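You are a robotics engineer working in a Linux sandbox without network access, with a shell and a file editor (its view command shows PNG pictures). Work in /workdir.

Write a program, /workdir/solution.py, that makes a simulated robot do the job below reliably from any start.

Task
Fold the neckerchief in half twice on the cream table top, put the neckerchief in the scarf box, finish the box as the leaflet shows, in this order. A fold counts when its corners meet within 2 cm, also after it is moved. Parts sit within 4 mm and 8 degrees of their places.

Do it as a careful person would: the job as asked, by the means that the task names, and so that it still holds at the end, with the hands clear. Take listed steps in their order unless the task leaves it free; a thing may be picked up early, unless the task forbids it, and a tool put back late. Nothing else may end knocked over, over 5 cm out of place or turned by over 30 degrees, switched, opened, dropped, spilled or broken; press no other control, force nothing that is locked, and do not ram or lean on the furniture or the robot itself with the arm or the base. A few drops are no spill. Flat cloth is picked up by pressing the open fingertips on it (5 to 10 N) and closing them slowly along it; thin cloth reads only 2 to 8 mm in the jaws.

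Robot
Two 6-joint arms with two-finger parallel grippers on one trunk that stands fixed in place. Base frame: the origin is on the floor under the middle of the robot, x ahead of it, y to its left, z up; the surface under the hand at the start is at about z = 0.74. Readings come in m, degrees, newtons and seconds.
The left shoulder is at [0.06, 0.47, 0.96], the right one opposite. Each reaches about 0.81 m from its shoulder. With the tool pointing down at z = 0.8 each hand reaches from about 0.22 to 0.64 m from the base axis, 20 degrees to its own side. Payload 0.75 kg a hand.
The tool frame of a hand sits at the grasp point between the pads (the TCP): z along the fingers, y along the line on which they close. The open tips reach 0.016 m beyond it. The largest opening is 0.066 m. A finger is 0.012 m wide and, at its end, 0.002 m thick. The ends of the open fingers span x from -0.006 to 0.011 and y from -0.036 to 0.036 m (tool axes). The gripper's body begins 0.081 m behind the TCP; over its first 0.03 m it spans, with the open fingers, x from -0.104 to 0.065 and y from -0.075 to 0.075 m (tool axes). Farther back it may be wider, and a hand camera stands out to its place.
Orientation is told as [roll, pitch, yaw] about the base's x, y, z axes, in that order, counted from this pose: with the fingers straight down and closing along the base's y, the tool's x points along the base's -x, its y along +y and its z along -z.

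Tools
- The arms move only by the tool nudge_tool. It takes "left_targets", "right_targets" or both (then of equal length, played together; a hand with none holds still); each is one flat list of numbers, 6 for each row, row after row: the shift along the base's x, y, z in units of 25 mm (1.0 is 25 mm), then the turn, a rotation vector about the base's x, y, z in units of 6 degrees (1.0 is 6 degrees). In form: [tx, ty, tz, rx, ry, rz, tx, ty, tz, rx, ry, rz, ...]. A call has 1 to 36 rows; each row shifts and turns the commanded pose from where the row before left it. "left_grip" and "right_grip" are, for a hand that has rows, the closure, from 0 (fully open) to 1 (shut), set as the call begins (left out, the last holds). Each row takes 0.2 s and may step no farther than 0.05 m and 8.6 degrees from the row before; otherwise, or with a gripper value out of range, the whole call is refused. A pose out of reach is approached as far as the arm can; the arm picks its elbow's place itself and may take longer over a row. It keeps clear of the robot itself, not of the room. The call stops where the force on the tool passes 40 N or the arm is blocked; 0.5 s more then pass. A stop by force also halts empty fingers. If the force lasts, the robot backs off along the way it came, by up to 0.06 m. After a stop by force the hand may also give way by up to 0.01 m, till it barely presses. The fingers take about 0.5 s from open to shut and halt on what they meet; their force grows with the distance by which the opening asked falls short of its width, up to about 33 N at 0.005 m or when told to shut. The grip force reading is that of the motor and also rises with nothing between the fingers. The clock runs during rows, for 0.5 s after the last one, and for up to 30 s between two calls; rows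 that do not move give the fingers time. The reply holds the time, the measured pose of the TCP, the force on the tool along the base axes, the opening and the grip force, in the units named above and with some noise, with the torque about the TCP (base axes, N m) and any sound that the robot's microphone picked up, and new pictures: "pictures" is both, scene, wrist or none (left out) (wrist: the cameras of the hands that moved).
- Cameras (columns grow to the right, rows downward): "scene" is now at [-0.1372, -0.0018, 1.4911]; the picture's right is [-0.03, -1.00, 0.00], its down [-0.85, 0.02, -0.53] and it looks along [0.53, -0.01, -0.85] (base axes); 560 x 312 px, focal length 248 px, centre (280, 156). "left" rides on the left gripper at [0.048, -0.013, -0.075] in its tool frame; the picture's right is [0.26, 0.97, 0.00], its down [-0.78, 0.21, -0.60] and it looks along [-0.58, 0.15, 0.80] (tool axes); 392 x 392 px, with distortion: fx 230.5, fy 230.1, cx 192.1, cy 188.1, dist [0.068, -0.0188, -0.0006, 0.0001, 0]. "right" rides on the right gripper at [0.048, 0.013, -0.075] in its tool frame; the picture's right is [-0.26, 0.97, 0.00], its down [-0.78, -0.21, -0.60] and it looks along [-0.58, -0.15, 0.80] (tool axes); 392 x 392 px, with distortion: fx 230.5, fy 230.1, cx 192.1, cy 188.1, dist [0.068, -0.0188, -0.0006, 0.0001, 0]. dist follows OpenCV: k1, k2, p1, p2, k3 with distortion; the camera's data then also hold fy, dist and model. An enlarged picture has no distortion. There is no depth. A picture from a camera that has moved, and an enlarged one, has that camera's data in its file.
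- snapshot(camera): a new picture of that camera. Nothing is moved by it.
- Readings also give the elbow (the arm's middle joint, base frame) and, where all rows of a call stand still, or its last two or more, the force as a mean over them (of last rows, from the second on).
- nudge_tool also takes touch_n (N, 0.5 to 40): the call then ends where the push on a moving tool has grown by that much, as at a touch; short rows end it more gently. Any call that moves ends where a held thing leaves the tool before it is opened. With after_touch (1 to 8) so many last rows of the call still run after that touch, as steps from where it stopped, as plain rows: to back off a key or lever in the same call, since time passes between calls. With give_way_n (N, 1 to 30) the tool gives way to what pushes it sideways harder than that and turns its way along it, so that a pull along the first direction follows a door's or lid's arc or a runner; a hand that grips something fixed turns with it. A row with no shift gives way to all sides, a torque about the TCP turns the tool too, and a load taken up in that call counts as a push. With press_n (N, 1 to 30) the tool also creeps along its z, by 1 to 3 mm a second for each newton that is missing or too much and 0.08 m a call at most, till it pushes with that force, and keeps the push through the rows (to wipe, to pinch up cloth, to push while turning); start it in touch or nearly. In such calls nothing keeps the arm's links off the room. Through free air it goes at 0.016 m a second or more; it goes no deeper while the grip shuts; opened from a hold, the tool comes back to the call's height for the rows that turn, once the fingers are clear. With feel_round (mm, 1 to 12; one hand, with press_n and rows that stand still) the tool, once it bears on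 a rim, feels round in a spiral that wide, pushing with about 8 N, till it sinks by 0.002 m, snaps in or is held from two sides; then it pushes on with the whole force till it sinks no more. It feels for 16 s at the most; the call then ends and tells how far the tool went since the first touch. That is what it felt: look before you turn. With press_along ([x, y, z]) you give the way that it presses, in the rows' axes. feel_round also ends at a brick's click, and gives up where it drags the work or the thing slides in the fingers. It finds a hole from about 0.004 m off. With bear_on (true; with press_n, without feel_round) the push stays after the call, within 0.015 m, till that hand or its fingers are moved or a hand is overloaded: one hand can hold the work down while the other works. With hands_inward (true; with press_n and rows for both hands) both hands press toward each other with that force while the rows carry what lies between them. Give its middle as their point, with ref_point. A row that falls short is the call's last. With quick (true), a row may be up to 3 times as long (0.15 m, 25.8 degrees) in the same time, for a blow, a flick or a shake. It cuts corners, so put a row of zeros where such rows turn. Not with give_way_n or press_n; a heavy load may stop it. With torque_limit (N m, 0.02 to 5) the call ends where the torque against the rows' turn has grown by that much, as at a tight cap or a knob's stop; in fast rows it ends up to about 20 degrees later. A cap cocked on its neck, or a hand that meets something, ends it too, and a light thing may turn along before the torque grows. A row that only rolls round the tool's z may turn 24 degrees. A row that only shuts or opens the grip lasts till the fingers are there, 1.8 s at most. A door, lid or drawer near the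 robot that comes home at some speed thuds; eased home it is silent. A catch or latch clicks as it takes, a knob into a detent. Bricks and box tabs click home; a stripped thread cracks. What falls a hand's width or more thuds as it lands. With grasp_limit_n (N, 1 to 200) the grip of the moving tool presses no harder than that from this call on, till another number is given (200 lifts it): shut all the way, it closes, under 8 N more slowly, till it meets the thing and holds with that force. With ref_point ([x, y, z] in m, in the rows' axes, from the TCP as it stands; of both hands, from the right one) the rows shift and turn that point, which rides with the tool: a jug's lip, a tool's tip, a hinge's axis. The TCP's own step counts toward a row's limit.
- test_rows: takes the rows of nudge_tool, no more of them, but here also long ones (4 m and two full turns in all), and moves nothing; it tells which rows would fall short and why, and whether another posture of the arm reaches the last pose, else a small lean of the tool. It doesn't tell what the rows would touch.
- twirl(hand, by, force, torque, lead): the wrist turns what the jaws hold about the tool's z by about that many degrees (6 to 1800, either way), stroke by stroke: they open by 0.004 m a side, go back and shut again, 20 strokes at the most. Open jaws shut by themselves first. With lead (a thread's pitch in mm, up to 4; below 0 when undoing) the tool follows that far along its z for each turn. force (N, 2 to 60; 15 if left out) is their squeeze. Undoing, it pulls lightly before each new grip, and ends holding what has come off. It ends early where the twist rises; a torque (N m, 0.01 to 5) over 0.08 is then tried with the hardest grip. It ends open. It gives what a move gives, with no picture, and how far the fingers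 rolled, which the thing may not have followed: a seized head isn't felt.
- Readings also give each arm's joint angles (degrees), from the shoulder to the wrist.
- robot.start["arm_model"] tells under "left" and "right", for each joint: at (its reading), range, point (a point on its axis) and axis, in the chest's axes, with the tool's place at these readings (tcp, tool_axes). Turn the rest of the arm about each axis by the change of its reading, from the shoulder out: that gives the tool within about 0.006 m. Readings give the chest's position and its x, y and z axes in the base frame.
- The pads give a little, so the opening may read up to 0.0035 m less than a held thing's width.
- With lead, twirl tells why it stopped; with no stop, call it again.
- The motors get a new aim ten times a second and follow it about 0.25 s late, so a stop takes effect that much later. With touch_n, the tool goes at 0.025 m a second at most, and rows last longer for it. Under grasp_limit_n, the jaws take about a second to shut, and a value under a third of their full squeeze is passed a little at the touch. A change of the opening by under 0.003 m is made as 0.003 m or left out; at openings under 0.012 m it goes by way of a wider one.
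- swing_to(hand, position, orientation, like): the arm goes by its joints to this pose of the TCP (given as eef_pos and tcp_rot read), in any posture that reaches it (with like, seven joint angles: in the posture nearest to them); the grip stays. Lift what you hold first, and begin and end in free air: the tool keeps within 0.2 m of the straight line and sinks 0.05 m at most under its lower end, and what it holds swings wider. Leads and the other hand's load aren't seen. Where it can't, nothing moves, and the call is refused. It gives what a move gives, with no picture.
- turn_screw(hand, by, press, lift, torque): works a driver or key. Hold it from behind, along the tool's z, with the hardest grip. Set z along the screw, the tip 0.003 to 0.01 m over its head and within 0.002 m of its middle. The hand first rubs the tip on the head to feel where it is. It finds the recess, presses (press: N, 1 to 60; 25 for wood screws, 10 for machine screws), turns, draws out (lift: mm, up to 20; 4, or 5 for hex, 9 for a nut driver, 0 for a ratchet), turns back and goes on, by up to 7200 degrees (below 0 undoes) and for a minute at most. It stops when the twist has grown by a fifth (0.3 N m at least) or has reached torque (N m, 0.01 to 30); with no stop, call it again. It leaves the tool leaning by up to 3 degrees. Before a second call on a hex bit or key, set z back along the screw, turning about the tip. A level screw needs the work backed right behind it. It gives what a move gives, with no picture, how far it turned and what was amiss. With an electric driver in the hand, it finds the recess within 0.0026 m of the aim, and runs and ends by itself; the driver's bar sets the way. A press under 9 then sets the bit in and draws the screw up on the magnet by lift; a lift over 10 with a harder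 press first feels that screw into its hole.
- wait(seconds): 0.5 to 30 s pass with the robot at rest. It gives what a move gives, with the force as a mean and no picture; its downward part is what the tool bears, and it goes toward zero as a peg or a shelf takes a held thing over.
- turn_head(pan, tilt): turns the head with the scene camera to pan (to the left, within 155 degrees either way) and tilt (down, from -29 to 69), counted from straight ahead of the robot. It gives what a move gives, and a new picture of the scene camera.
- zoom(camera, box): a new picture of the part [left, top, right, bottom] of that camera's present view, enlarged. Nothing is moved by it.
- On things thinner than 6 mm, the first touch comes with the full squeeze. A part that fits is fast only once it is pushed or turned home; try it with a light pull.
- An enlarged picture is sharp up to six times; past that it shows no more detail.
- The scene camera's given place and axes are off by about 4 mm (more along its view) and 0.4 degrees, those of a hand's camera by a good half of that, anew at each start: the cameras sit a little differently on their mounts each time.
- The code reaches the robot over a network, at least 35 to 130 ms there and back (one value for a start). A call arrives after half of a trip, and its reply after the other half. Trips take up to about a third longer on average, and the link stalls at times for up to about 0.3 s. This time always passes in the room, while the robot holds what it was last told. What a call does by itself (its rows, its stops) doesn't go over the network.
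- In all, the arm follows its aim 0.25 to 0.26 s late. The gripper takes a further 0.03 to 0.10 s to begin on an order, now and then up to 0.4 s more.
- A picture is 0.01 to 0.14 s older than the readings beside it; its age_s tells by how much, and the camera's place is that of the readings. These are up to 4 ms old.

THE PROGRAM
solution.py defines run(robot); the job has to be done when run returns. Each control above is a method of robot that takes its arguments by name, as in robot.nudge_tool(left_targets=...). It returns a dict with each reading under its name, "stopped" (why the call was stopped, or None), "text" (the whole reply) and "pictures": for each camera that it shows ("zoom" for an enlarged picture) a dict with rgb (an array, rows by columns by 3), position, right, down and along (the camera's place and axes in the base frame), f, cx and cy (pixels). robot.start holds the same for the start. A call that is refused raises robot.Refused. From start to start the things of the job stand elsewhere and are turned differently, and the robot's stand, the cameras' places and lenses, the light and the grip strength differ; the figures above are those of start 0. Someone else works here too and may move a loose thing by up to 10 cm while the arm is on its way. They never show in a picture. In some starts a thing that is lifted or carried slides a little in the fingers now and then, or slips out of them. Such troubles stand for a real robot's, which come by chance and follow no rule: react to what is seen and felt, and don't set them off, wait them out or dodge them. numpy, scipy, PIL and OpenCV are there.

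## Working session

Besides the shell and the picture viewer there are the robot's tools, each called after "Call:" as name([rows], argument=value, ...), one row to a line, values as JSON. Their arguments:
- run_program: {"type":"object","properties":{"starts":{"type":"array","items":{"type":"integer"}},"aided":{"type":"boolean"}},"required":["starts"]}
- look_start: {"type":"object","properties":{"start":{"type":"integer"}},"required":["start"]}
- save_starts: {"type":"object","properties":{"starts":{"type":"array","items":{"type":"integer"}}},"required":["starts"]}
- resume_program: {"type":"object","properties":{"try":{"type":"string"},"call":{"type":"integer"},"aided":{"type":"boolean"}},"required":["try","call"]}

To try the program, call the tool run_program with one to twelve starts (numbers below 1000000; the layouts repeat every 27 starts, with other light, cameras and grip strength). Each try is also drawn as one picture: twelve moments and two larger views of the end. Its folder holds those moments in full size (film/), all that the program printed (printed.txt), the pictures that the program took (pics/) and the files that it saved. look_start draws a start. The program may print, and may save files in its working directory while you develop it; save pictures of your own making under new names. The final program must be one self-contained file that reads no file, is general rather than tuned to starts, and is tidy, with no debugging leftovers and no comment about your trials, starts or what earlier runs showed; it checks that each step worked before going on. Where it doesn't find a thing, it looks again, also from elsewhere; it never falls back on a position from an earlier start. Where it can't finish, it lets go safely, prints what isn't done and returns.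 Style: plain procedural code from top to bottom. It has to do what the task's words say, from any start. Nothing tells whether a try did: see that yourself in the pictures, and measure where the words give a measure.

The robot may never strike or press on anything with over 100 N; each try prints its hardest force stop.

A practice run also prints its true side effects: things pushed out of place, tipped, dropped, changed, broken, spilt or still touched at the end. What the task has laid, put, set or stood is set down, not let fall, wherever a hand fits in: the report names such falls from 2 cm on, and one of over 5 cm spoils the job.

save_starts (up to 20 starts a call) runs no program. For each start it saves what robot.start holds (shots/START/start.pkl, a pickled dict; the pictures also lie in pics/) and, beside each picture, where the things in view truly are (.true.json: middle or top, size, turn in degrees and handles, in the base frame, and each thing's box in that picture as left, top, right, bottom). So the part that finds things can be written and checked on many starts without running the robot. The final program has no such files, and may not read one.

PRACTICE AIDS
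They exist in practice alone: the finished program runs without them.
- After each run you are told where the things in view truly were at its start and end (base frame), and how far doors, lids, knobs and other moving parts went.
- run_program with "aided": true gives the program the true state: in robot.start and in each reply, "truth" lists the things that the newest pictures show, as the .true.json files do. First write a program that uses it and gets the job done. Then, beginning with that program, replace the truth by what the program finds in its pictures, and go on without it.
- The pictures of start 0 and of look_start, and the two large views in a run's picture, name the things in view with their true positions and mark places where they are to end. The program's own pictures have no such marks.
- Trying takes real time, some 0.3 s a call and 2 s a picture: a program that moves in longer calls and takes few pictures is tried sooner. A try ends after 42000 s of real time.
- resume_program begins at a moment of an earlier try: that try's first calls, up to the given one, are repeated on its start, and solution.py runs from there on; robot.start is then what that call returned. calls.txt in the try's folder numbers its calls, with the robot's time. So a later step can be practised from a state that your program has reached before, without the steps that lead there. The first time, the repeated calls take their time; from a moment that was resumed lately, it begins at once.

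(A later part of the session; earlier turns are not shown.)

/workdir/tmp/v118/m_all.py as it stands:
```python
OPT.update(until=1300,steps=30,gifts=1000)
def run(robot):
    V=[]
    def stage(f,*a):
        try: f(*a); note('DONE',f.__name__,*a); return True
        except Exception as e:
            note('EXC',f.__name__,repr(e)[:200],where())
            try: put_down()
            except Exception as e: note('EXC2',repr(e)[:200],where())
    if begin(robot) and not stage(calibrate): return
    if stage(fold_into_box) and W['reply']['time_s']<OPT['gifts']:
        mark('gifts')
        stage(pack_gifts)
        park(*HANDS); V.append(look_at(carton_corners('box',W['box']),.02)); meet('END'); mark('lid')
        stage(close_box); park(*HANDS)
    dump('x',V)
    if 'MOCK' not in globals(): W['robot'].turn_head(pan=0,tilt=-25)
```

```bash
cd /workdir; cat dev/p8_dev.py dev/m_all.py; for r in 117 118 119; do python3 tmp/f3.py $r; done
```

```text
# ======== development only
import pickle, base64, zlib, time
np.set_printoptions(precision=3, suppress=True, linewidth=200)
LOG = open("log.txt", "w")
CALLS = [0]; CPU = [0]
def note(*a):
    print("%.0f #%d" % (W["reply"]["time_s"], CALLS[0]), *a, file=LOG, flush=True)
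class Tap:
    def __init__(self, robot): self._r = robot; self.start = robot.start; self.Refused = robot.Refused
    def __getattr__(self, name):
        def call(**kw):
            cpu = time.process_time() - CPU[0]; r = getattr(self._r, name)(**kw); CALLS[0] += 1; CPU[0] = time.process_time()
            if kw.get('quick'): note('quick rows', len(kw.get('left_targets', kw.get('right_targets'))) // 6, 'took %.2f cpu %.2f' % (r['time_s'] - W['reply']['time_s'], cpu))
            if r.get("truth"):
                for t in r["truth"]: TRUTH[t["name"] + ("" if "centre" in t else " top")] = t
            if r.get("stopped") and "as much as was asked" not in r["stopped"] or "short" in r["text"]:
                note("!!", name, r.get("stopped"), [l for l in r["text"].split("\n") if "short" in l])
            for l in r["text"].split("\n"):
                if "sound" in l or "hear" in l: note("~~", l)
            return r
        return call
TRUTH = {}
def mark(name):
    if "MOCK" in globals(): return
    pickle.dump(({k: v for k, v in W.items() if k != "robot" and isinstance(k, str)}, CALLS[0]), open("mark_%03d_%s.pkl" % (CALLS[0], name), "wb"))
    note("MARK", name, CALLS[0])
def dump(name, obj):
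    pickle.dump((obj, {k: v for k, v in W.items() if k != "robot" and isinstance(k, str)}, dict(TRUTH)), open("%03d_%s.pkl" % (CALLS[0], name), "wb"))
def begin(robot):
    if STATE:
        st = robot.start
        key = min(STATE, key=lambda k: abs(k[-1] - st.get("time_s", k[-1])) + (np.abs(np.array(k[:-1]) - st["left_joint angles"]).sum() if "left_joint angles" in st else 0))
        state, n = pickle.loads(zlib.decompress(base64.b64decode(STATE[key])))
        W.update(state); W["robot"] = Tap(robot); CALLS[0] = n; W["reply"]["pictures"] = {}
        if "left_eef_pos" in robot.start: W["reply"] = robot.start
        note("resumed", n, list(st)[:6]); look()
        return False
    W.update(robot=Tap(robot), reply=robot.start, table=0.74, scene={"mount": np.eye(4)})
    load_arms(robot.start)
    return True
def oc(tag=''):
    look()
    if 'neckerchief' not in TRUTH: return None
    t=TRUTH['neckerchief']; note(tag,np.array(t['own_corners']).ravel(),t['lies_open']); return np.array(t['own_corners'])
def st(tag,h):
    r=W['reply']; note(tag,tips(h),r[h+'_ft_force'],r[h+'_grip_width'],r[h+'_gripper_force'])
PEEK=[0]
def peek(tag,hands):
    if PEEK[0]:
        for h in hands: dump("peek_%s_%s"%(tag,h),hand_view(h))
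def meet(tag):
    c=oc(tag)
    if c is not None:
        d=sorted((round(1000*dist(c[i],c[j])),i,j) for i in range(4) for j in range(i)); note(tag,'MEET',d[:2],'max',d[-1][0])
    return c
OFFSET={'left':0,'right':0}
def hanging(tag):
    c=oc()
    if c is None: return
    for h in HANDS:
        t=tips(h); k=np.argsort(abs(c[:,1]-t[1]))[:2]; note(tag,h,k,[(c[i]-t)*1000 for i in sorted(k)])
OPT={}
import os
def pick(options):
    k=len(os.listdir('/workdir/runs')); note('PICK',k,options[k%len(options)]); return options[k%len(options)]
C0=[None]
def drawn(tag):
    c=oc()
    if c is not None and C0[0] is not None: note('DRAWN',tag,((c-C0[0])[:,1]*1000).round())
SHOTS=[]
def where():
    import traceback, sys
    return '<'.join(f.name for f in traceback.extract_tb(sys.exc_info()[2])[::-1])
def true_state(plan):
    c=meet('STATE'); dump('state',plan['view'])
    if c is None: return 'open'
    d=sorted(dist(c[i],c[j]) for i in range(4) for j in range(i))
    if d[-1]<.02: return 'twice'
    o=TRUTH['neckerchief']['lies_open']
    if d[1]<.02 and .34<d[2] and d[-1]<.42 and .42<o<.58: return 'once'
    return 'open'
OPT.update(until=1350,steps=30,gifts=1150)
def run(robot):
    V=[]
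    def stage(f,*a):
        try: f(*a); note('DONE',f.__name__,*a); return True
        except Exception as e:
            note('EXC',f.__name__,repr(e)[:200],where())
            try: put_down()
            except Exception as e: note('EXC2',repr(e)[:200],where())
    if begin(robot) and not stage(calibrate): return
    if stage(fold_into_box) and W['reply']['time_s']<OPT['gifts']:
        mark('gifts')
        stage(pack_gifts)
        park(*HANDS); V.append(look_at(carton_corners('box',W['box']),.02)); meet('END'); mark('lid')
        stage(close_box); park(*HANDS)
    dump('x',V)
    if 'MOCK' not in globals(): W['robot'].turn_head(pan=0,tilt=-25)
0 #248 | step 5.5000 [1.378 2.401] | step 7.5000 [-0.087 0.092] | pinched [('right', 0.002)] | pinched [('left', 0.005)] | length 0.1737
  once  (-17 189  2) (  1 197  3) ( -1 -197  1) ( -8 -199  7)
  drawn (-19 171  2) ( -2 176  3) (  2 -176  1) ( -4 -181  8)
  hangB (  9  11 55) ( 13   0 45) (-13   0 33) (-23  -4 30)
  laidB (  0  18  4) (  1  -2  7) ( -1   2  5) ( -3  -1  1)
3 #286 | step 9.5000 [-1.956 2.4 ] | step 10.5000 [-0.249 0.61 ] | pinched [('right', 0.002)] | pinched [('left', 0.0045)] | length 0.1650
  once  (-10 191  2) (  6 198  2) ( -6 -198  4) (-22 -199 11)
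  drawn (-12 163  2) (  6 164  3) ( -6 -164  4) (-22 -169 12)
  hangB ( 18  22 40) ( 22   3 34) (-22  -3 36) (-37  22 22)
  laidB (  5  20  5) ( 14   8  3) (-14  -8  1) ( -3  11  1)
4 #416 | step 4.5000 [2.371 1.075] | step 4.0000 [-0.199 3.557] | step 7.0000 [0.803 0.15 ] | pinched [('right', 0.0019)] | pinched [('left', 0.0028)] | length 0.1715
  once  (-16 195 15) ( -4 196  1) (  4 -196  7) ( -5 -190  5)
  drawn (-13 174 15) ( -9 177  1) (  9 -177  6) (  0 -172  4)
  hangB ( 30   2 41) ( 21   2 37) (-21  -2 25) (-20   4 24)
  laidB ( -3   5 16) ( -4   2  4) (  4  -2  1) ( -7   2  1)
6 #446 | step 11.0000 [-3.71 -0.325] | step 16.5000 [0.908 1.789] | pinched [('right', 0.0014)] | pinched [('left', 0.0038)] | length 0.1736
  once  (-35 176 18) ( -1 198  1) (  1 -198  1) ( -9 -199  1)
  drawn (-39 156 18) ( -4 174  1) (  4 -174  1) ( -6 -178  1)
  hangB ( 29  31 45) ( 18  -1 28) (-18   1 14) (-21   1 16)
  laidB (-22  33 20) ( -1  -1  2) (  1   1  1) ( -8   0  1)
8 #339 | step 4.5000 [1.167 0.681] | pinched [('right', 0.0021)] | pinched [('left', 0.0033)] | length 0.1703
  once  (-13 192 12) ( -1 198  2) (  1 -198  1) (-12 -199  5)
  drawn (-17 174 12) ( -4 177  2) (  4 -177  1) (-10 -181  5)
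  hangB ( 21  18 64) ( 26   8 54) (-26  -8 35) (-35   4 32)
  laidB ( -7  11 12) (  3   1  4) ( -3  -1  3) ( -1  27  1)
10 #293 | step 7.0000 [1.05 1.483] | pinched [('right', 0.0024)] | pinched [('left', 0.0024)] | length 0.1755
  once  (-17 188 21) (  3 196  5) ( -3 -196  1) (-16 -199  2)
  drawn (-19 170 20) (  0 175  5) (  0 -175  1) (-11 -179  2)
  hangB ( 39  17 70) (  8  -1 57) ( -8   1 38) ( -7   7 35)
  laidB ( -6  27 23) ( -2   0  5) (  2   0  1) (  1  25  1)
13 #308 | step 7.0000 [-1.795 -1.747] | step 8.0000 [-0.717 0.629] | pinched [('right', 0.0033)] | pinched [('left', 0.003)] | length 0.1796
  once  (-15 200  4) ( -7 198  4) (  7 -198  1) ( -6 -191  6)
  drawn (-19 180  3) (-10 177  4) ( 10 -177  1) ( -4 -171  6)
  hangB ( 17  -4 59) ( 11   4 49) (-11  -4 36) (-11   5 36)
  laidB ( -6  -1  6) ( -4   1  4) (  4  -1  2) ( -1   5  1)
18 #525 | step 14.5000 [-2.58 2.504] | step 14.0000 [-3.089 -1.703] | step 14.5000 [-0.407 -2.101] | pinched [('right', 0.002)] | pinched [('left', 0.002)] | length 0.1702
  once  (-10 190  4) (  0 197  2) (  0 -197  1) (-13 -198  5)
  drawn ( -6 156  4) (  3 164  3) ( -3 -164  1) (-16 -168  5)
  hangB ( 11   6 45) ( 15   4 37) (-15  -4 42) (-32   0 33)
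  laidB ( 12  13  5) ( 18   5  2) (-18  -5  4) (-12  -4  1)
20 #486 | step 5.0000 [ 0.58 -1.518] | pinched [('right', 0.0021)] | pinched [('left', 0.0051)] | length 0.1662
  once  (-28 183  2) (  0 197  1) (  0 -197  5) (-13 -197  9)
  drawn (-24 164  2) (  3 175  1) ( -3 -175  5) (-14 -177  9)
  hangB (  5  14 63) ( 20   3 39) (-20  -3 39) (-21   0 38)
  laidB (-21  11  5) (  1   0  1) ( -1   0  1) ( -9   3  1)
22 #408 | step 7.5000 [-1.003 1.58 ] | pinched [('right', 0.0025)] | pinched [('left', 0.0028)] | length 0.1769
  once  ( -9 201  2) (  2 194  1) ( -2 -194  7) (-12 -192  7)
  drawn (-14 181  1) ( -3 174  1) (  3 -174  7) ( -7 -176  7)
  hangB ( 20  -3 53) ( 20   1 51) (-20  -1 39) (-32   6 34)
  laidB (  1   2  3) ( -1   2  3) (  1  -2  1) (  1  12  1)
28 #450 | step 6.9137 [0.914 6. ] | pinched [('right', 0.0022)] | pinched [('left', 0.0034)] | length 0.1769
  once  (-12 196  9) ( -6 196 11) (  6 -196  1) ( -5 -186  6)
  drawn (-17 178  8) (-10 177 10) ( 10 -177  1) ( -3 -168  6)
  hangB ( 19  -9 61) ( 18   0 52) (-18   0 33) (-37  12 40)
  laidB ( -2   3 10) ( -3   1 10) (  3  -1  3) (-17  24  0)
36 #617 | step 4.6395 [1.14 3.5 ] | pinched [('right', 0.0018)] | pinched [('left', 0.0047)] | length 0.1765
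  once  (-15 198  4) (  1 196  1) ( -1 -196  1) (-17 -189  5)
  drawn (-23 173  4) ( -7 168  1) (  7 -168  2) ( -8 -164  5)
  hangB (  3  -7 66) (  3  -4 64) ( -3   4 30) (-24  17 35)
  laidB ( -3  -4  4) (-13  -7  1) ( 13   7  1) ( -1   5  1)
38 #256 | step 6.2015 [1.702 4.5 ] | pinched [('right', 0.0024)] | pinched [('left', 0.0024)] | length 0.1763
  once  ( -9 203 15) ( -3 193 13) (  3 -193  1) (-10 -182  4)
  drawn (-16 181 16) (-11 171 13) ( 11 -171  1) ( -4 -164  4)
  hangB ( 25  -8 56) ( 18   4 57) (-18  -4 32) (-35  10 38)
  laidB ( -6   1 18) ( -6   4 14) (  6  -4  3) ( -3  16  0)
39 #296 | step 5.2657 [1.266 4. ] | pinched [('right', 0.004)] | pinched [('left', 0.0026)] | length 0.1770
  once  ( -3 190  2) (  7 198  1) ( -7 -198  1) (-20 -190  7)
  drawn ( -8 171  2) (  3 177  1) ( -3 -177  1) (-15 -172  6)
  hangB ( 18  13 50) ( 22   1 44) (-22  -1 30) (-20  30 20)
  laidB (-11  20  4) ( -2   2  2) (  2  -2  1) ( -7  26  1)
39 #500 | step 2.1778 [ 2.678 -0.5 ] | pinched [('right', 0.0026)] | pinched [('left', 0.0022)] | length 0.1752
  once  ( -6 191  3) (  5 197  5) ( -5 -197  1) (-19 -199  2)
  drawn ( -8 173  3) (  4 177  5) ( -4 -177  1) (-17 -181  2)
  hangB ( 30  15 45) ( 38   4 47) (-38  -4 33) (-32  22 21)
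  laidB (  2  21  5) (  2   0  6) ( -2   0  2) ( -6  11  1)
41 #335 | step 7.9816 [2.982 5. ] | pinched [('right', 0.0018)] | pinched [('left', 0.0021)] | length 0.1753
  once  (-12 201  5) ( -6 193 12) (  6 -193  4) ( -9 -184 11)
  drawn (-18 173  6) (-13 163 13) ( 13 -163  3) (  0 -159 11)
  hangB ( 23   6 36) ( 20  12 49) (-20 -12 34) (-19   5 23)
  laidB (  7   9  9) ( -9   7 15) (  9  -7  1) (  6   2  1)
43 #268 | step 5.2061 [0.706 4.5 ] | pinched [('right', 0.002)] | pinched [('left', 0.0034)] | length 0.1757
  once  (-13 189 11) ( -1 197  1) (  1 -197  1) ( -9 -199  1)
  drawn (-13 170 11) ( -1 176  1) (  1 -176  1) ( -7 -180  2)
  hangB ( 19   3 65) ( 11   0 43) (-11   0 32) (-13   0 32)
  laidB (-19   0 12) ( -1   0  1) (  1   0  1) ( -7  -5  1)
43 #525 | step 3.6404 [2.14 1.5 ] | pinched [('right', 0.0024)] | pinched [('left', 0.002)] | length 0.1746
  once  (-12 199  7) (  0 198  1) (  0 -198  1) ( -8 -195  2)
  drawn (-19 178  7) ( -6 176  1) (  6 -176  1) ( -4 -175  2)
  hangB ( 39  25 51) ( 18   0 47) (-18   0 33) (-16  28 19)
  laidB (  3  33  8) ( -3   0  2) (  3   0  1) ( -2  20  1)
44 #303 | step 4.4824 [1.982 2.5 ] | pinched [('right', 0.0017)] | pinched [('left', 0.0035)] | length 0.1745
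  once  (-27 178  1) (  2 196  1) ( -2 -196  6) (-15 -199  7)
  drawn (-33 157  1) ( -3 173  1) (  3 -173  7) (-10 -181  7)
  hangB ( 15  14 42) (  2  -9 31) ( -2   9 18) ( -2   4 21)
  laidB (-17  22  4) ( -2  -6  2) (  2   6  1) ( -5   6  1)
46 #360 | step 5.3420 [1.342 4. ] | pinched [('right', 0.0022)] | pinched [('left', 0.0022)] | length 0.1743
  once  ( -2 196  2) ( 11 197  1) (-11 -197  1) (-17 -196  5)
  drawn ( -6 178  2) (  7 177  1) ( -7 -177  1) (-14 -178  4)
  hangB ( 21   8 62) ( 27   1 52) (-27  -1 33) (-34   4 32)
  laidB (  2  34  6) ( -1   2  5) (  1  -2  5) (  5  28  1)
51 #212 | step 3.9000 [1.4 2.5] | pinched [('right', 0.0025)] | pinched [('left', 0.0022)] | length 0.1758
  once  ( -7 187  7) (  3 198  1) ( -3 -198  1) (-16 -203  2)
  drawn (-11 165  7) (  0 173  1) (  0 -173  1) (-13 -180  1)
  hangB (  0  24 47) ( 11   2 32) (-11  -2 23) (-11  -8 30)
  laidB ( -4  42  8) ( -1  -2  1) (  1   2  1) (-10   2  1)
51 #491 | step 2.4968 [-0.003 2.5 ] | pinched [('right', 0.0022)] | pinched [('left', 0.0067)] | length 0.1772
  once  ( -5 190 10) (  3 198  1) ( -3 -198  1) (-14 -199  4)
  drawn ( -6 172 10) (  2 178  1) ( -2 -178  1) (-13 -180  3)
  hangB ( 36   7 53) ( 33   0 49) (-33   0 33) (-33   7 23)
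  laidB (  0  12 11) (  0  -2  1) (  0   2  1) ( -6   4  1)
52 #391 | step 4.7691 [-0.731 5.5 ] | pinched [('right', 0.0022)] | pinched [('left', 0.0034)] | length 0.1771
  once  ( -8 199  2) (  1 198  1) ( -1 -198  1) (-11 -192  2)
  drawn (-15 180  2) ( -5 177  1) (  5 -177  1) ( -5 -172  2)
  hangB ( 28  -4 58) ( 26   2 51) (-26  -2 30) (-26   4 30)
  laidB ( -1   2  3) ( -3  -2  2) (  3   2  2) ( -1   9  1)
53 #277 | step 3.6320 [0.132 3.5 ] | pinched [('right', 0.0017)] | pinched [('left', 0.0026)] | length 0.1763
  once  (-20 182 15) (  0 197  5) (  0 -197  1) (-10 -199  1)
  drawn (-19 162 15) (  1 174  4) ( -1 -174  1) (-11 -178  1)
  hangB (  7  12 53) (  6  -3 33) ( -6   3 21) ( -9  -9 33)
  laidB (-25  10 18) ( -2  -3  4) (  2   3  1) (  4  19  1)
27 #320 | step 0.2505 [ 1.751 -1.5 ] | step 2.5060 [0.006 2.5 ] | pinched [('right', 0.0015)] | pinched [('left', 0.0022)] | length 0.1846
  once  ( -8 204  4) (  3 194  1) ( -3 -194  1) (-16 -181  3)
  drawn ( -9 186  3) (  0 176  1) (  0 -176  1) (-14 -166  3)
  hangB ( 16  -5 62) (  8  -8 61) ( -8   8 10) (-33  47  6)
  laidB (-20 -12  4) (-24 -14  1) ( 24  14  1) ( 12  51  1)
29 #369 | step 6.2495 [1.75 4.5 ] | pinched [('right', 0.0019)] | pinched [('left', 0.0034)] | length 0.1734
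  once  (-15 200  2) ( -5 198  1) (  5 -198  1) ( -4 -187  3)
  drawn (-25 175  2) (-15 170  1) ( 15 -170  1) (  5 -164  3)
  hangB ( 30  13 53) ( 14  13 53) (-14 -13 37) (-15  -8 37)
  laidB ( -5  16  5) (-10  13  3) ( 10 -13  2) (  1  -7  1)
31 #250 | step 4.2205 [3.221 1. ] | pinched [('right', 0.0021)] | pinched [('left', 0.0034)] | length 0.1777
  once  (-20 200  6) ( -5 195  1) (  5 -195  1) ( -8 -192  5)
  drawn (-25 178  5) (-14 176  1) ( 14 -176  1) (  1 -176  4)
  hangB (  6  -2 68) (  1  -2 57) ( -1   2 44) (-44   9 42)
  laidB ( -5  -1  6) ( -2  -2  1) (  2   2  1) ( -4  11  1)
33 #430 | step 4.2450 [-1.255 5.5 ] | pinched [('right', 0.0029)] | pinched [('left', 0.0019)] | length 0.1878
  once  ( -2 207  6) (-10 190  6) ( 10 -190  1) (  0 -185  3)
  drawn ( -7 187  4) (-16 170  6) ( 16 -170  1) (  6 -167  3)
  hangB ( 25 -12 45) ( 18  17 44) (-18 -17 29) (-19  -7 29)
  laidB ( 11  -5 12) ( -3   8 10) (  3  -8  3) (  2   3  1)
34 #284 | step 4.5546 [2.555 2. ] | pinched [('right', 0.0022)] | pinched [('left', 0.0016)] | length 0.1846
  once  (  7 184  6) ( 17 187  1) (-17 -187  1) (-12 -209  1)
  drawn (  5 166  6) ( 16 168  1) (-16 -168  1) ( -8 -190  1)
  hangB ( 32  33 46) (  3  -3 48) ( -3   3 43) (-25  10 20)
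  laidB ( 10  28  6) ( 11  -4  1) (-11   4  4) (  7  -5  1)
35 #627 | step 5.0647 [0.565 4.5 ] | pinched [('right', 0.0042)] | pinched [('left', 0.0036)] | length 0.1831
  once  ( -6 188 12) (  1 196  4) ( -1 -196  7) (-13 -201  7)
  drawn (-11 170 12) ( -3 176  5) (  3 -176  7) ( -9 -183  5)
  hangB ( 38   9 62) ( 30   1 50) (-30  -1 35) (-31   0 32)
  laidB ( -1  13 18) (  0   0  7) (  0   0  1) ( -2   5  1)
45 #425 | step 6.5858 [1.586 5. ] | pinched [('right', 0.0022)] | pinched [('left', 0.0051)] | length 0.1743
  once  (-14 199  5) ( -7 198  1) (  7 -198  1) ( -3 -195  5)
  drawn (-18 178  5) (-10 176  1) ( 10 -176  1) (  0 -176  5)
  hangB ( 15  -6 60) ( 12   1 50) (-12  -1 33) (-16   9 33)
  laidB ( -6  -1  6) ( -4   2  3) (  4  -2  2) (-13  -3  1)
48 #493 | step 9.0122 [0.512 8.5 ] | pinched [('right', 0.0032)] | pinched [('left', 0.0106)] | length 0.1773
  once  (-18 197  6) (-10 198  1) ( 10 -198  1) (-10 -185 14)
  drawn (-22 176  5) (-14 177  1) ( 14 -177  1) ( -9 -170 14)
  hangB ( 11   1 51) ( 10   2 46) (-10  -2 29) (-26  27 34)
  laidB ( -8   2  7) ( -2   3  4) (  2  -3  3) (-20  24  1)
50 #261 | step 2.8333 [0.833 2. ] | pinched [('right', 0.0028)] | pinched [('left', 0.0017)] | length 0.1733
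  once  ( -7 198  5) ( -1 194  1) (  1 -194  1) (-12 -185  8)
  drawn (-20 172  4) (-17 174  1) ( 17 -174  1) (  2 -168  7)
  hangB (  4  -9 54) (  1  10 36) ( -1 -10 34) (-48  16 31)
  laidB (-11  -4  3) (  1   9  1) ( -1  -9  2) (-10   1  1)
```

```bash
cd /workdir; cat tmp/hist.py | head -50; python3 tmp/hist.py 119 | head -60
```

```text
import sys,glob,re,numpy as np
# hold history of each corner against its F1 result
def cs(l): return np.array([float(x) for x in l.split('[')[1].split(']')[0].split()]).reshape(4,3)*1000-[0,0,740]
def face(c): return np.sign(np.cross(c[2]-c[0],c[3]-c[1])[2])
rows=[]
for r in sys.argv[1:]:
  for d in sorted(glob.glob('/workdir/runs/%s_start*'%r),key=lambda d:int(d.split('start')[1])):
    H=['']*4; last=None; pend=None; out=[]
    for l in open(d+'/log.txt'):
        p=l.split()
        if len(p)<4: continue
        if p[2] in('STATE','TRAILED') and p[3]!='MEET':
            last=cs(l)
            if pend is not None and p[2]=='STATE':
                flat,h=pend; pend=None
                far=np.argsort(-flat[:,0])[:2]; far=far[np.argsort(-flat[far,1])]; near=[k for k in np.argsort(-flat[:,1]) if k not in far]
                for a,b,s in zip(far,near,'LR'):
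                    e=last[a]-last[b]; rows.append((h[a].lstrip('.'),round(np.linalg.norm(e)),round(last[a,2]),r+'_'+d.split('start')[1]+s))
        if p[2]=='HOLD' and p[4]=='corner':
            xy=np.array([float(x) for x in l.split('[')[1].split(']')[0].split()])*1000; k=np.linalg.norm(last[:,:2]-xy,axis=1).argmin(); H[k]+='h'
        if p[2]=='STEP' and p[3]=='spread_by_edge':
            for k in np.argsort(last[:,0])[:2]: H[k]+='e'
        if p[2]=='STEP' and p[3]=='spread_from_heap': H=[h+'.' for h in H]
        if p[2]=='STEP' and p[3]=='first_fold': pend=(last,list(H))
G={}
for h,e,z,n in rows: G.setdefault('never' if not h else 'held %d heaps ago'%min(len(h)-len(h.rstrip('.')),2),[]).append((e,z))
for k,v in G.items(): print(k,len(v),'bad %.2f'%np.mean([e>20 or z>10 for e,z in v]),' '.join('%d/%d'%x for x in sorted(v)))
never 15 bad 0.20 8/5 8/5 9/3 10/9 12/3 12/6 15/4 15/5 16/8 17/6 18/3 18/8 23/1 36/12 39/18
held 0 heaps ago 12 bad 0.42 10/2 12/5 13/7 14/3 14/12 16/8 17/6 18/10 32/15 36/11 37/13 46/1
held 1 heaps ago 8 bad 0.25 9/6 11/3 11/3 13/4 16/8 19/6 28/14 35/11
held 2 heaps ago 3 bad 0.33 10/6 16/7 22/1
```

```bash
cd /workdir; python3 tmp/hist.py 111 117 118 119; python3 tmp/us.py 118 | cut -c1-210
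```

```text
held 0 heaps ago 54 bad 0.31 6/9 8/2 9/3 9/4 9/4 10/1 10/2 10/2 10/2 11/1 11/5 11/19 12/2 12/5 13/2 13/4 13/7 13/7 14/1 14/2 14/2 14/3 14/3 14/4 14/5 14/6 14/9 14/12 15/3 15/6 15/8 16/8 17/2 17/4 17/6 17/7 18/1 18/5 18/10 22/2 25/14 27/2 30/21 31/2 32/15 36/11 37/13 41/18 44/18 46/1 386/9 386/9 387/10 387/10
never 70 bad 0.36 6/1 7/5 8/4 8/5 8/5 8/5 9/1 9/3 9/7 9/9 10/1 10/9 11/1 11/1 11/1 11/1 12/3 12/5 12/6 12/7 12/15 13/2 13/3 13/7 13/11 14/2 14/2 14/4 14/7 15/4 15/5 15/5 16/2 16/3 16/4 16/6 16/7 16/7 16/8 17/4 17/4 17/6 17/11 17/12 18/3 18/3 18/7 18/8 18/11 19/11 20/2 20/12 20/13 21/4 23/1 23/9 24/15 27/15 27/21 29/6 31/21 34/1 36/12 39/18 39/25 49/2 380/6 380/6 393/6 393/6
held 1 heaps ago 26 bad 0.35 9/6 10/7 11/3 11/3 13/2 13/2 13/4 13/6 13/11 14/2 14/2 14/3 14/10 16/5 16/6 16/8 18/9 18/12 19/6 21/16 24/17 28/14 30/1 35/11 35/13 50/1
held 2 heaps ago 8 bad 0.38 6/2 10/6 11/4 14/3 16/7 18/15 22/1 31/12
118_start28 n0/0 
   184 #103 FROM_HEAP rb w22 ~ lC w22 PC ~ rC w30 !!short ~ rC w22 PC ~ ~ ~ lb w21 PC ~ lC w22 t334 <r K+1 D+1 x0> L n3/44 
   504 #245 BY_EDGE w22/21 len0.33 t299 n4/49 
   566 #276 FIRST_FOLD w22/22 laidA[9/24] n2/21 S[9/23/395] ONCE[13,4,14,1] 
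   613 #303 FROM_HEAP lC w21 ~ rC w22 PC ~ ~ ~ lb w22 PC ~ lC w22 t301 <r K+1 D+1 x0> L n4/49 
   834 #403 FIRST_FOLD w21/22 laidA[6/16] n2/21 S[6/16/394] ONCE[8,2,9,0] ONCE[7,-4,8,0] LOW[9,6,3] 
   912 #450 SECOND_FOLD s7[1,6] p22 p34 laidB[33] n1/9 S[2/12/33] TWICE[-2,0,-1,1] LOW[6,12,5] 
   1032 #514 BOX_SQUARE sc39 IN[2,5]5 IN[2,5]6 BOXED[6] DONE:fold_into_box
118_start36 n0/0 
   241 #141 FROM_HEAP lb w18 ~ rC w21 PC ~ ~ ~ lC w23 PC ~ rC w18 t300 <l K+1 D+1 x0> L n2/37 
   464 #249 BY_EDGE w26/21 len0.33 t297 L n3/43 
   524 #286 BY_EDGE w23/26 len0.33 t298 n5/49 
   584 #318 FIRST_FOLD w18/23 laidA[14/32] n2/21 S[14/31/394] ONCE[4,5,9,0] ONCE[4,-3,7,0] LOW[17,11,1] 
   654 #358 FROM_HEAP lC w21 ~ rC w23 PC ~ lC w21 t320 <r K+1 D+1 x0> L n2/29 
   796 #445 BY_EDGE w23/23 len0.33 t297 n4/49 
   856 #477 FIRST_FOLD w21/21 laidA[8/25] n2/21 S[8/24/397] ONCE[1,5,5,0] ONCE[1,-2,1,0] LOW[14,10,0] 
   921 #510 FROM_HEAP rC w21 ~ lC w21 PC ~ rC w23 t336 <l K+1 D+1 x0> L n4/49 
   1058 #584 FIRST_FOLD w18/23 laidA[16/18] n2/20 S[17/18/395] ONCE[4,1,12,0] ONCE[10,-3,19,0] LOW[0,14,0] 
   1123 #617 SECOND_FOLD s5[1,4] p18 p47 laidB[31] n1/8 S[10/11/31] TWICE[-4,9,5,-19] LOW[0,4,5] 
   1230 #676 FROM_HEAP lC w31 n1/8 S[6/15/36] TWICE[-1,11,8,-22] LOW[4,4,6] 
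   1286 #705 FROM_HEAP lb w44 n1/9 S[6/13/33] TWICE[-1,13,5,-23] LOW[4,16,6]
118_start38 !!force n1/2 
   240 #149 FROM_HEAP rC w24 ~ lb w20 PC ~ lC w24 t300 <r K+1 D+1 x0> L n4/49 
   391 #223 FIRST_FOLD w20/24 laidA[14/18] n2/21 S[12/17/396] ONCE[11,4,19,0] ONCE[6,-5,18,0] LOW[5,14,0] 
   460 #256 SECOND_FOLD s6[2,4] p24 p24 laidB[24] n1/9 S[5/18/23] TWICE[-2,1,-3,17] LOW[15,16,0] 
   576 #315 FROM_HEAP lC w24 ~ rb w32 ~ rC w24 PC ~ rC w20 t301 <l K+1 D+1 x0> L n4/47 
   765 #410 BY_EDGE w20/20 len0.33 t298 L n4/49 
   830 #453 FIRST_FOLD w20/24 laidA[11/16] n2/21 S[11/17/394] ONCE[9,0,10,0] ONCE[10,5,8,0] LOW[14,14,2] 
   895 #486 FROM_HEAP lC w24 ~ rb w24 PC ~ rC !!short w20 t300 <l K+1 D+1 x0> L n4/42 
   1036 #576 BY_EDGE w24/20 len0.33 t301 L n3/43 
   1098 #612 BY_EDGE w24/24 len0.33 t301 n4/48 
   1167 #658 FIRST_FOLD w24/20 laidA[13/50] n2/20 ONCE[-3,-2,8,0] ONCE[3,-2,8,0] LOW[2,11,3] 
   1241 #691 SECOND_FOLD s8[0,8] p12 n2/20 ONCE[-4,-4,8,0] ONCE[-3,8,-7,0] 
   1280 #724 FROM_HEAP lC w24 ~ rb w24 PC ~ rC w20 t314 <l K+1 D+1 x0> L n3/33
118_start39 n1/0 
   252 #151 FROM_HEAP rC w22 ~ lb w23 PC ~ lC !!short w23 t297 <r K+1 D+1 x0> L n3/44 
   403 #230 BY_EDGE w20/23 len0.33 t303 n4/49 
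   463 #263 FIRST_FOLD w20/22 laidA[14/16] n2/21 S[14/16/397] ONCE[-1,2,3,0] ONCE[5,0,6,0] LOW[4,8,-1] 
   534 #296 SECOND_FOLD s5[1,4] p40 p26 laidB[30] n1/8 S[6/8/30] TWICE[14,5,-1,12] LOW[4,20,0] 
   645 #362 FROM_HEAP lC w29 ~ ~ ~ ~ rb w27 ~ rb w22 PC ~ rC w21 t297 <l K+1 D+1 x0> L n4/49 
   872 #467 FIRST_FOLD w21/22 laidA[14/14] n2/21 S[14/14/398] ONCE[4,-3,5,0] ONCE[9,5,8,0] LOW[-3,11,0] 
   938 #500 SECOND_FOLD s2[3,0] p26 p22 laidB[23] n1/9 S[7/11/23] TWICE[18,-1,0,19] LOW[0,14,3] 
   1055 #573 FROM_HEAP lC w18 ~ rC w22 PC ~ rC !!short !!short w23 t298 <l K+1 D+1 x0> L n3/45 
   1196 #651 BY_EDGE w21/22 len0.33 t297 n3/46 
   1261 #689 FIRST_FOLD w20/19 laidA[7/16] n2/21 S[6/14/397] ONCE[4,4,8,0] ONCE[-1,-1,2,0] LOW[5,9,-2]
118_start41 n1/2 
   306 #179 FROM_HEAP rC w21 ~ lb w21 PC ~ lC w21 t301 <r K+1 D+1 x0> L n3/44 
   463 #266 BY_EDGE w21/21 len0.33 t320 n4/49 
   530 #302 FIRST_FOLD w21/21 laidA[12/18] n2/21 S[12/19/395] ONCE[4,4,11,0] ONCE[9,-3,15,0] LOW[6,10,1] 
   598 #335 SECOND_FOLD s8[3,5] p18 p21 laidB[28] n1/9 S[10/12/27] TWICE[9,-3,-4,0] LOW[8,6,3] 
   710 #402 BOX_SQUARE sc34 IN[9,-2]-2 IN[10,-1]-2 BOXED[24] DONE:fold_into_box !pack_gifts Trouble('not in its pocket: guest soap, lip balm') pack_gifts<stage END[24] DONE:close_box
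118_start42 n0/0 
   207 #108 FROM_HEAP rb w21 ~ ~ lC w21 PC ~ rC w18 t339 <l K+1 D+1 x0> L n4/49 
   365 #185 FIRST_FOLD w21/21 laidA[11/17] n2/21 S[11/17/396] ONCE[8,-1,14,0] ONCE[9,9,15,1] 
   424 #226 FROM_HEAP lC w29 ~ ~ ~ rC w21 PC ~ rC w29 ~ ~ rC w21 PC ~ rC w21 t320 <l K+1 D+1 x0> L n1/14 
   728 #371 FROM_HEAP lb w26 ~ ~ ~ ~ rb w21 PC ~ lC w18 PC ~ rC !!short w29 ~ rb w21 PC ~ rC w31 !!short n0/0 
   1045 #505 FROM_HEAP rb w23 ~ ~ lC w21 PC ~ ~ rC w0 ~ rC w21 PC ~ rC w23 t313 <l K+1 D+1 x0> L n4/49
118_start43 n0/0 
   248 #148 FROM_HEAP rb w24 ~ ~ lC w20 PC ~ rC w20 t338 <l K+1 D+1 x0> L n3/48 
   415 #235 FIRST_FOLD w24/20 laidA[10/16] n2/21 S[10/18/396] ONCE[7,-3,12,0] ONCE[6,3,15,0] LOW[0,44,2] 
   485 #268 SECOND_FOLD s5[1,4] p20 p34 laidB[23] n1/9 S[3/7/22] TWICE[-1,11,0,0] LOW[6,2,6] 
   592 #328 FROM_HEAP lC w20 ~ rC w20 PC ~ rC w34 ~ rb w20 PC ~ rC w31 ~ rC w20 PC ~ rC w20 t303 <l K+1 D+1 x0> L n4/49 
   904 #485 FIRST_FOLD w20/20 laidA[10/13] n2/21 S[10/13/397] ONCE[3,0,3,0] ONCE[8,-2,13,0] LOW[0,1,2] 
   979 #525 SECOND_FOLD s4[2,2] p24 p20 laidB[35] n1/5 S[5/10/29] 
   1082 #595 FROM_HEAP lC w20 ~ rb w27 ~ rb w41 ~ rb ~ rb w27 ~ rb w31 ~ rb w31 n0/0
118_start44 n0/0 
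   232 #130 FROM_HEAP rb w23 ~ ~ lC w23 PC ~ ~ ~ rC w20 PC ~ rC w23 t331 t334 <l K-1 D+1 x0> L n3/49 
   496 #263 FIRST_FOLD w20/23 laidA[14/34] n2/21 S[13/34/395] ONCE[7,-4,13,0] ONCE[-1,-1,6,0] LOW[8,16,0] 
   573 #303 SECOND_FOLD s4[2,2] p17 p35 laidB[32] n1/6 S[8/12/31] TWICE[-2,-3,16,-4] LOW[0,12,2] 
   681 #361 BOX_SQUARE sc35 IN[-1,-2]1 IN[-1,-2]1 BOXED[29] DONE:fold_into_box !!slip !!slip !pack_gifts Trouble('not in its pocket: guest soap') pack_gifts<stage END[29] DONE:close_box
118_start46 n1/0 
   242 #148 FROM_HEAP rC w22 ~ lb w22 PC ~ lC w22 t297 <r K+1 D+1 x0> L n4/49 
   389 #220 FIRST_FOLD w22/22 laidA[19/30] n2/21 S[18/29/405] ONCE[9,10,15,0] ONCE[26,-2,34,0] 
   438 #249 FROM_HEAP rC w22 ~ lb w22 PC ~ lC w22 t298 <r K+1 D+1 x0> L n4/49 
   581 #320 FIRST_FOLD w22/22 laidA[8/15] n2/21 S[7/14/396] ONCE[5,-1,12,0] ONCE[10,-1,21,0] LOW[3,12,0] 
   655 #360 SECOND_FOLD s5[1,4] p22 p22 laidB[37] n1/8 S[5/8/35] TWICE[13,-4,2,25] LOW[6,14,5] 
   762 #420 FROM_HEAP lC w19 ~ rb w22 PC ~ rC w22 t301 <l K+1 D+1 x0> L n4/49 
   907 #505 FIRST_FOLD w22/22 laidA[12/21] n2/21 S[13/21/400] ONCE[2,7,3,0] ONCE[7,-2,13,0] LOW[10,13,-1] 
   985 #552 SECOND_FOLD s-3[2,-4] s-3[-4,0] s-4[-4,0] n2/21 S[12/21/397] ONCE[2,8,-2,0] ONCE[5,-2,14,0] LOW[10,11,0] 
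   1054 #610 SECOND_FOLD s-3[-1,-2] s-3[-1,-2] s-4[-7,3] n2/21 S[12/21/397] 
   1103 #664 FROM_HEAP lC w22 ~ rC w19 PC ~ lC w22 t286 t295 <r K-1 D+1 x0> L n3/17 
   1252 #742 BY_EDGE w19/22 len0.33 t301 n5/49
118_start51 n1/2 
   193 #100 FROM_HEAP rC w22 ~ lC w21 PC ~ rC w22 t300 <l K+1 D+1 x0> L n4/49 
   341 #179 FIRST_FOLD w21/22 laidA[15/16] n2/21 S[14/16/401] ONCE[5,-5,11,0] ONCE[8,4,9,0] LOW[0,10,1] 
   414 #212 SECOND_FOLD s4[1,2] p25 p22 laidB[46] n1/6 S[5/9/45] TWICE[39,-1,-2,50] LOW[3,26,6] 
   527 #280 FROM_HEAP lC w21 ~ rb w21 PC ~ rC w19 t303 <l K+1 D+1 x0> L n4/49 
   657 #351 FIRST_FOLD w22/19 laidA[16/30] n2/21 S[16/30/410] ONCE[-3,6,-11,0] 
   703 #380 FROM_HEAP rC w21 ~ lb w21 PC ~ lC w21 t301 <r K+1 D+1 x0> L n4/49 
   837 #451 FIRST_FOLD w21/21 laidA[11/15] n2/21 S[11/14/398] ONCE[4,-4,10,0] ONCE[5,1,1,0] LOW[1,10,2] 
   910 #491 SECOND_FOLD s2[0,2] p22 p67 laidB[17] n1/9 S[4/8/17] TWICE[9,-2,-4,3] LOW[4,12,8] 
   1024 #559 BOX_SQUARE sc39 IN[8,-4]3 IN[8,-1]4 BOXED[14] DONE:fold_into_box
118_start52 !!slip n0/0 
   254 #141 FROM_HEAP rb w22 ~ ~ ~ ~ lb w18 PC ~ rC w22 PC ~ ~ lC cl4.87 ~ lC w22 PC ~ ~ rC w22 t334 <l K+1 D+1 x0> L n4/44 
   590 #291 BY_EDGE w28/20 len0.33 t302 L n3/46 
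   641 #326 BY_EDGE w20/22 len0.33 t298 n3/48 
   698 #358 FIRST_FOLD w20/20 laidA[10/12] n2/21 S[10/12/398] ONCE[3,5,6,0] ONCE[3,-2,9,0] LOW[2,5,2] 
   761 #391 SECOND_FOLD s5[-1,6] p22 p34 laidB[12] n1/9 S[5/5/12] TWICE[-3,2,-4,-4] LOW[0,0,6] 
   873 #457 BOX_SQUARE sc40 IN[-3,4]2 IN[-2,5]1 BOXED[5] DONE:fold_into_box DONE:pack_gifts END[6] DONE:close_box
118_start53 !!short n0/0 
   298 #173 FROM_HEAP rb w17 ~ ~ lC w20 PC ~ rC w20 t301 <l K+1 D+1 x0> L n4/49 
   455 #246 FIRST_FOLD w23/20 laidA[10/28] n2/21 S[11/27/396] ONCE[9,-4,11,0] ONCE[9,6,18,0] LOW[2,12,0] 
   523 #277 SECOND_FOLD s4[0,4] p17 p26 laidB[35] n1/9 S[9/16/33] TWICE[3,18,22,6] LOW[9,12,5] 
   631 #334 FROM_HEAP lC w23 ~ rb w26 ~ rb w20 PC ~ rC w20 t301 <l K+1 D+1 x0> L n2/40 
   818 #425 FROM_HEAP rb w20 ~ lC w23 PC ~ rC w23 t348 <l K+1 D+1 x0> L n3/48 
   973 #511 FIRST_FOLD w23/20 laidA[17/32] n2/20 S[18/31/391] ONCE[5,-2,19,0] ONCE[10,17,1,1] 
   1021 #538 FROM_HEAP rC w30 n1/20 S[31/34/372] 
   1062 #560 FROM_HEAP lb w40 n1/20 S[29/30/377] 
   1101 #582 FROM_HEAP lC w20 ~ rC w23 PC ~ lC w23 t335 <r K+1 D+1 x0> L n4/49 
   1244 #655 FIRST_FOLD w23/20 laidA[14/26] n2/20 S[14/25/395] ONCE[6,-3,14,0] ONCE[6,-2,12,0] LOW[4,7,0]
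```

```bash
cd /workdir; sed -n 270,275p runs/119_start45/calls.txt | cut -c1-250; awk '$1>=480 && $1<=940' runs/119_start45/log.txt | grep -v MEET | cut -c1-60 | awk '{printf "%s %s %s | ", $1,$2,$3} END {print ""}'
```

```text
270 487.4 s nudge_tool
271 497.0 s nudge_tool
272 498.1 s nudge_tool
273 498.9 s nudge_tool
274 499.7 s nudge_tool
275 500.6 s nudge_tool
481 #268 LOW | 487 #270 STEP | 487 #270 HOLD | 497 #271 close | 503 #278 down | 509 #285 down | 512 #287 pressed | 518 #288 pinched | 519 #289 lifted | 527 #290 haul | 533 #291 haul | 533 #293 TRAILED | 533 #293 HOLD | 544 #294 close | 550 #301 down | 556 #308 down | 560 #310 pressed | 565 #311 pinched | 566 #312 lifted | 566 #312 MARK | 574 #313 haul | 574 #314 hang0 | 579 #315 haul | 579 #317 TRAILED | 585 #319 HOLD | 588 #320 close | 594 #327 down | 598 #329 pressed | 604 #330 pinched | 605 #331 lifted | 610 #332 haul | 617 #340 taut | 617 #340 SENSE | 622 #341 haul | 622 #342 quick | 625 #342 haul | 625 #344 LAID | 633 #351 MARK | 633 #352 NODES | 633 #353 STATE | 633 #353 STEP | 644 #354 close | 644 #354 close | 650 #361 down | 654 #363 pressed | 660 #364 pinched | 661 #365 lifted | 661 #365 edge | 666 #366 haul | 672 #372 taut | 677 #373 haul | 684 #374 haul | 694 #381 MARK | 694 #382 NODES | 694 #383 STATE | 694 #383 middle | 694 #383 middle | 694 #383 STEP | 703 #384 close | 703 #384 close | 709 #391 down | 715 #398 down | 719 #400 pressed | 724 #401 pinched | 726 #402 lifted | 731 #403 bar | 733 #404 bar | 733 #405 hangA | 733 #405 MARK | 733 #406 quick | 735 #406 bar | 737 #407 bar | 737 #408 laidA | 747 #415 MARK | 747 #416 NODES | 747 #417 STATE | 747 #417 ONCE | 747 #417 ONCE | 760 #419 LOW | 774 #423 LOW | 780 #425 middle | 780 #425 STEP | 786 #426 close | 792 #433 down | 796 #435 pressed | 796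 #436 close | 796 #438 step | 802 #439 pinched | 802 #441 drawn | 811 #444 spine | 818 #451 down | 821 #453 pressed | 827 #455 pinched | 827 #455 length | 827 #455 MARK | 832 #457 bar | 837 #459 bar | 839 #460 bar | 839 #461 hangB | 839 #461 MARK | 839 #462 quick | 841 #462 bar | 841 #463 laidB | 841 #463 MARK | 853 #468 right | 860 #470 haul | 871 #477 MARK | 871 #478 NODES | 871 #479 STATE | 871 #479 TWICE | 882 #481 LOW | 888 #483 STEP | 899 #493 down | 901 #494 scoop | 905 #495 slid | 910 #496 scooped | 910 #497 raised | 910 #497 draw | 921 #500 IN | 930 #508 MARK | 930 #509 IN | 930 #510 BOXED | 930 #510 DONE | 930 #510 MARK | 930 #513 GIFT | 930 #517 gift_in | 930 #517 pack | 930 #517 move | 
```

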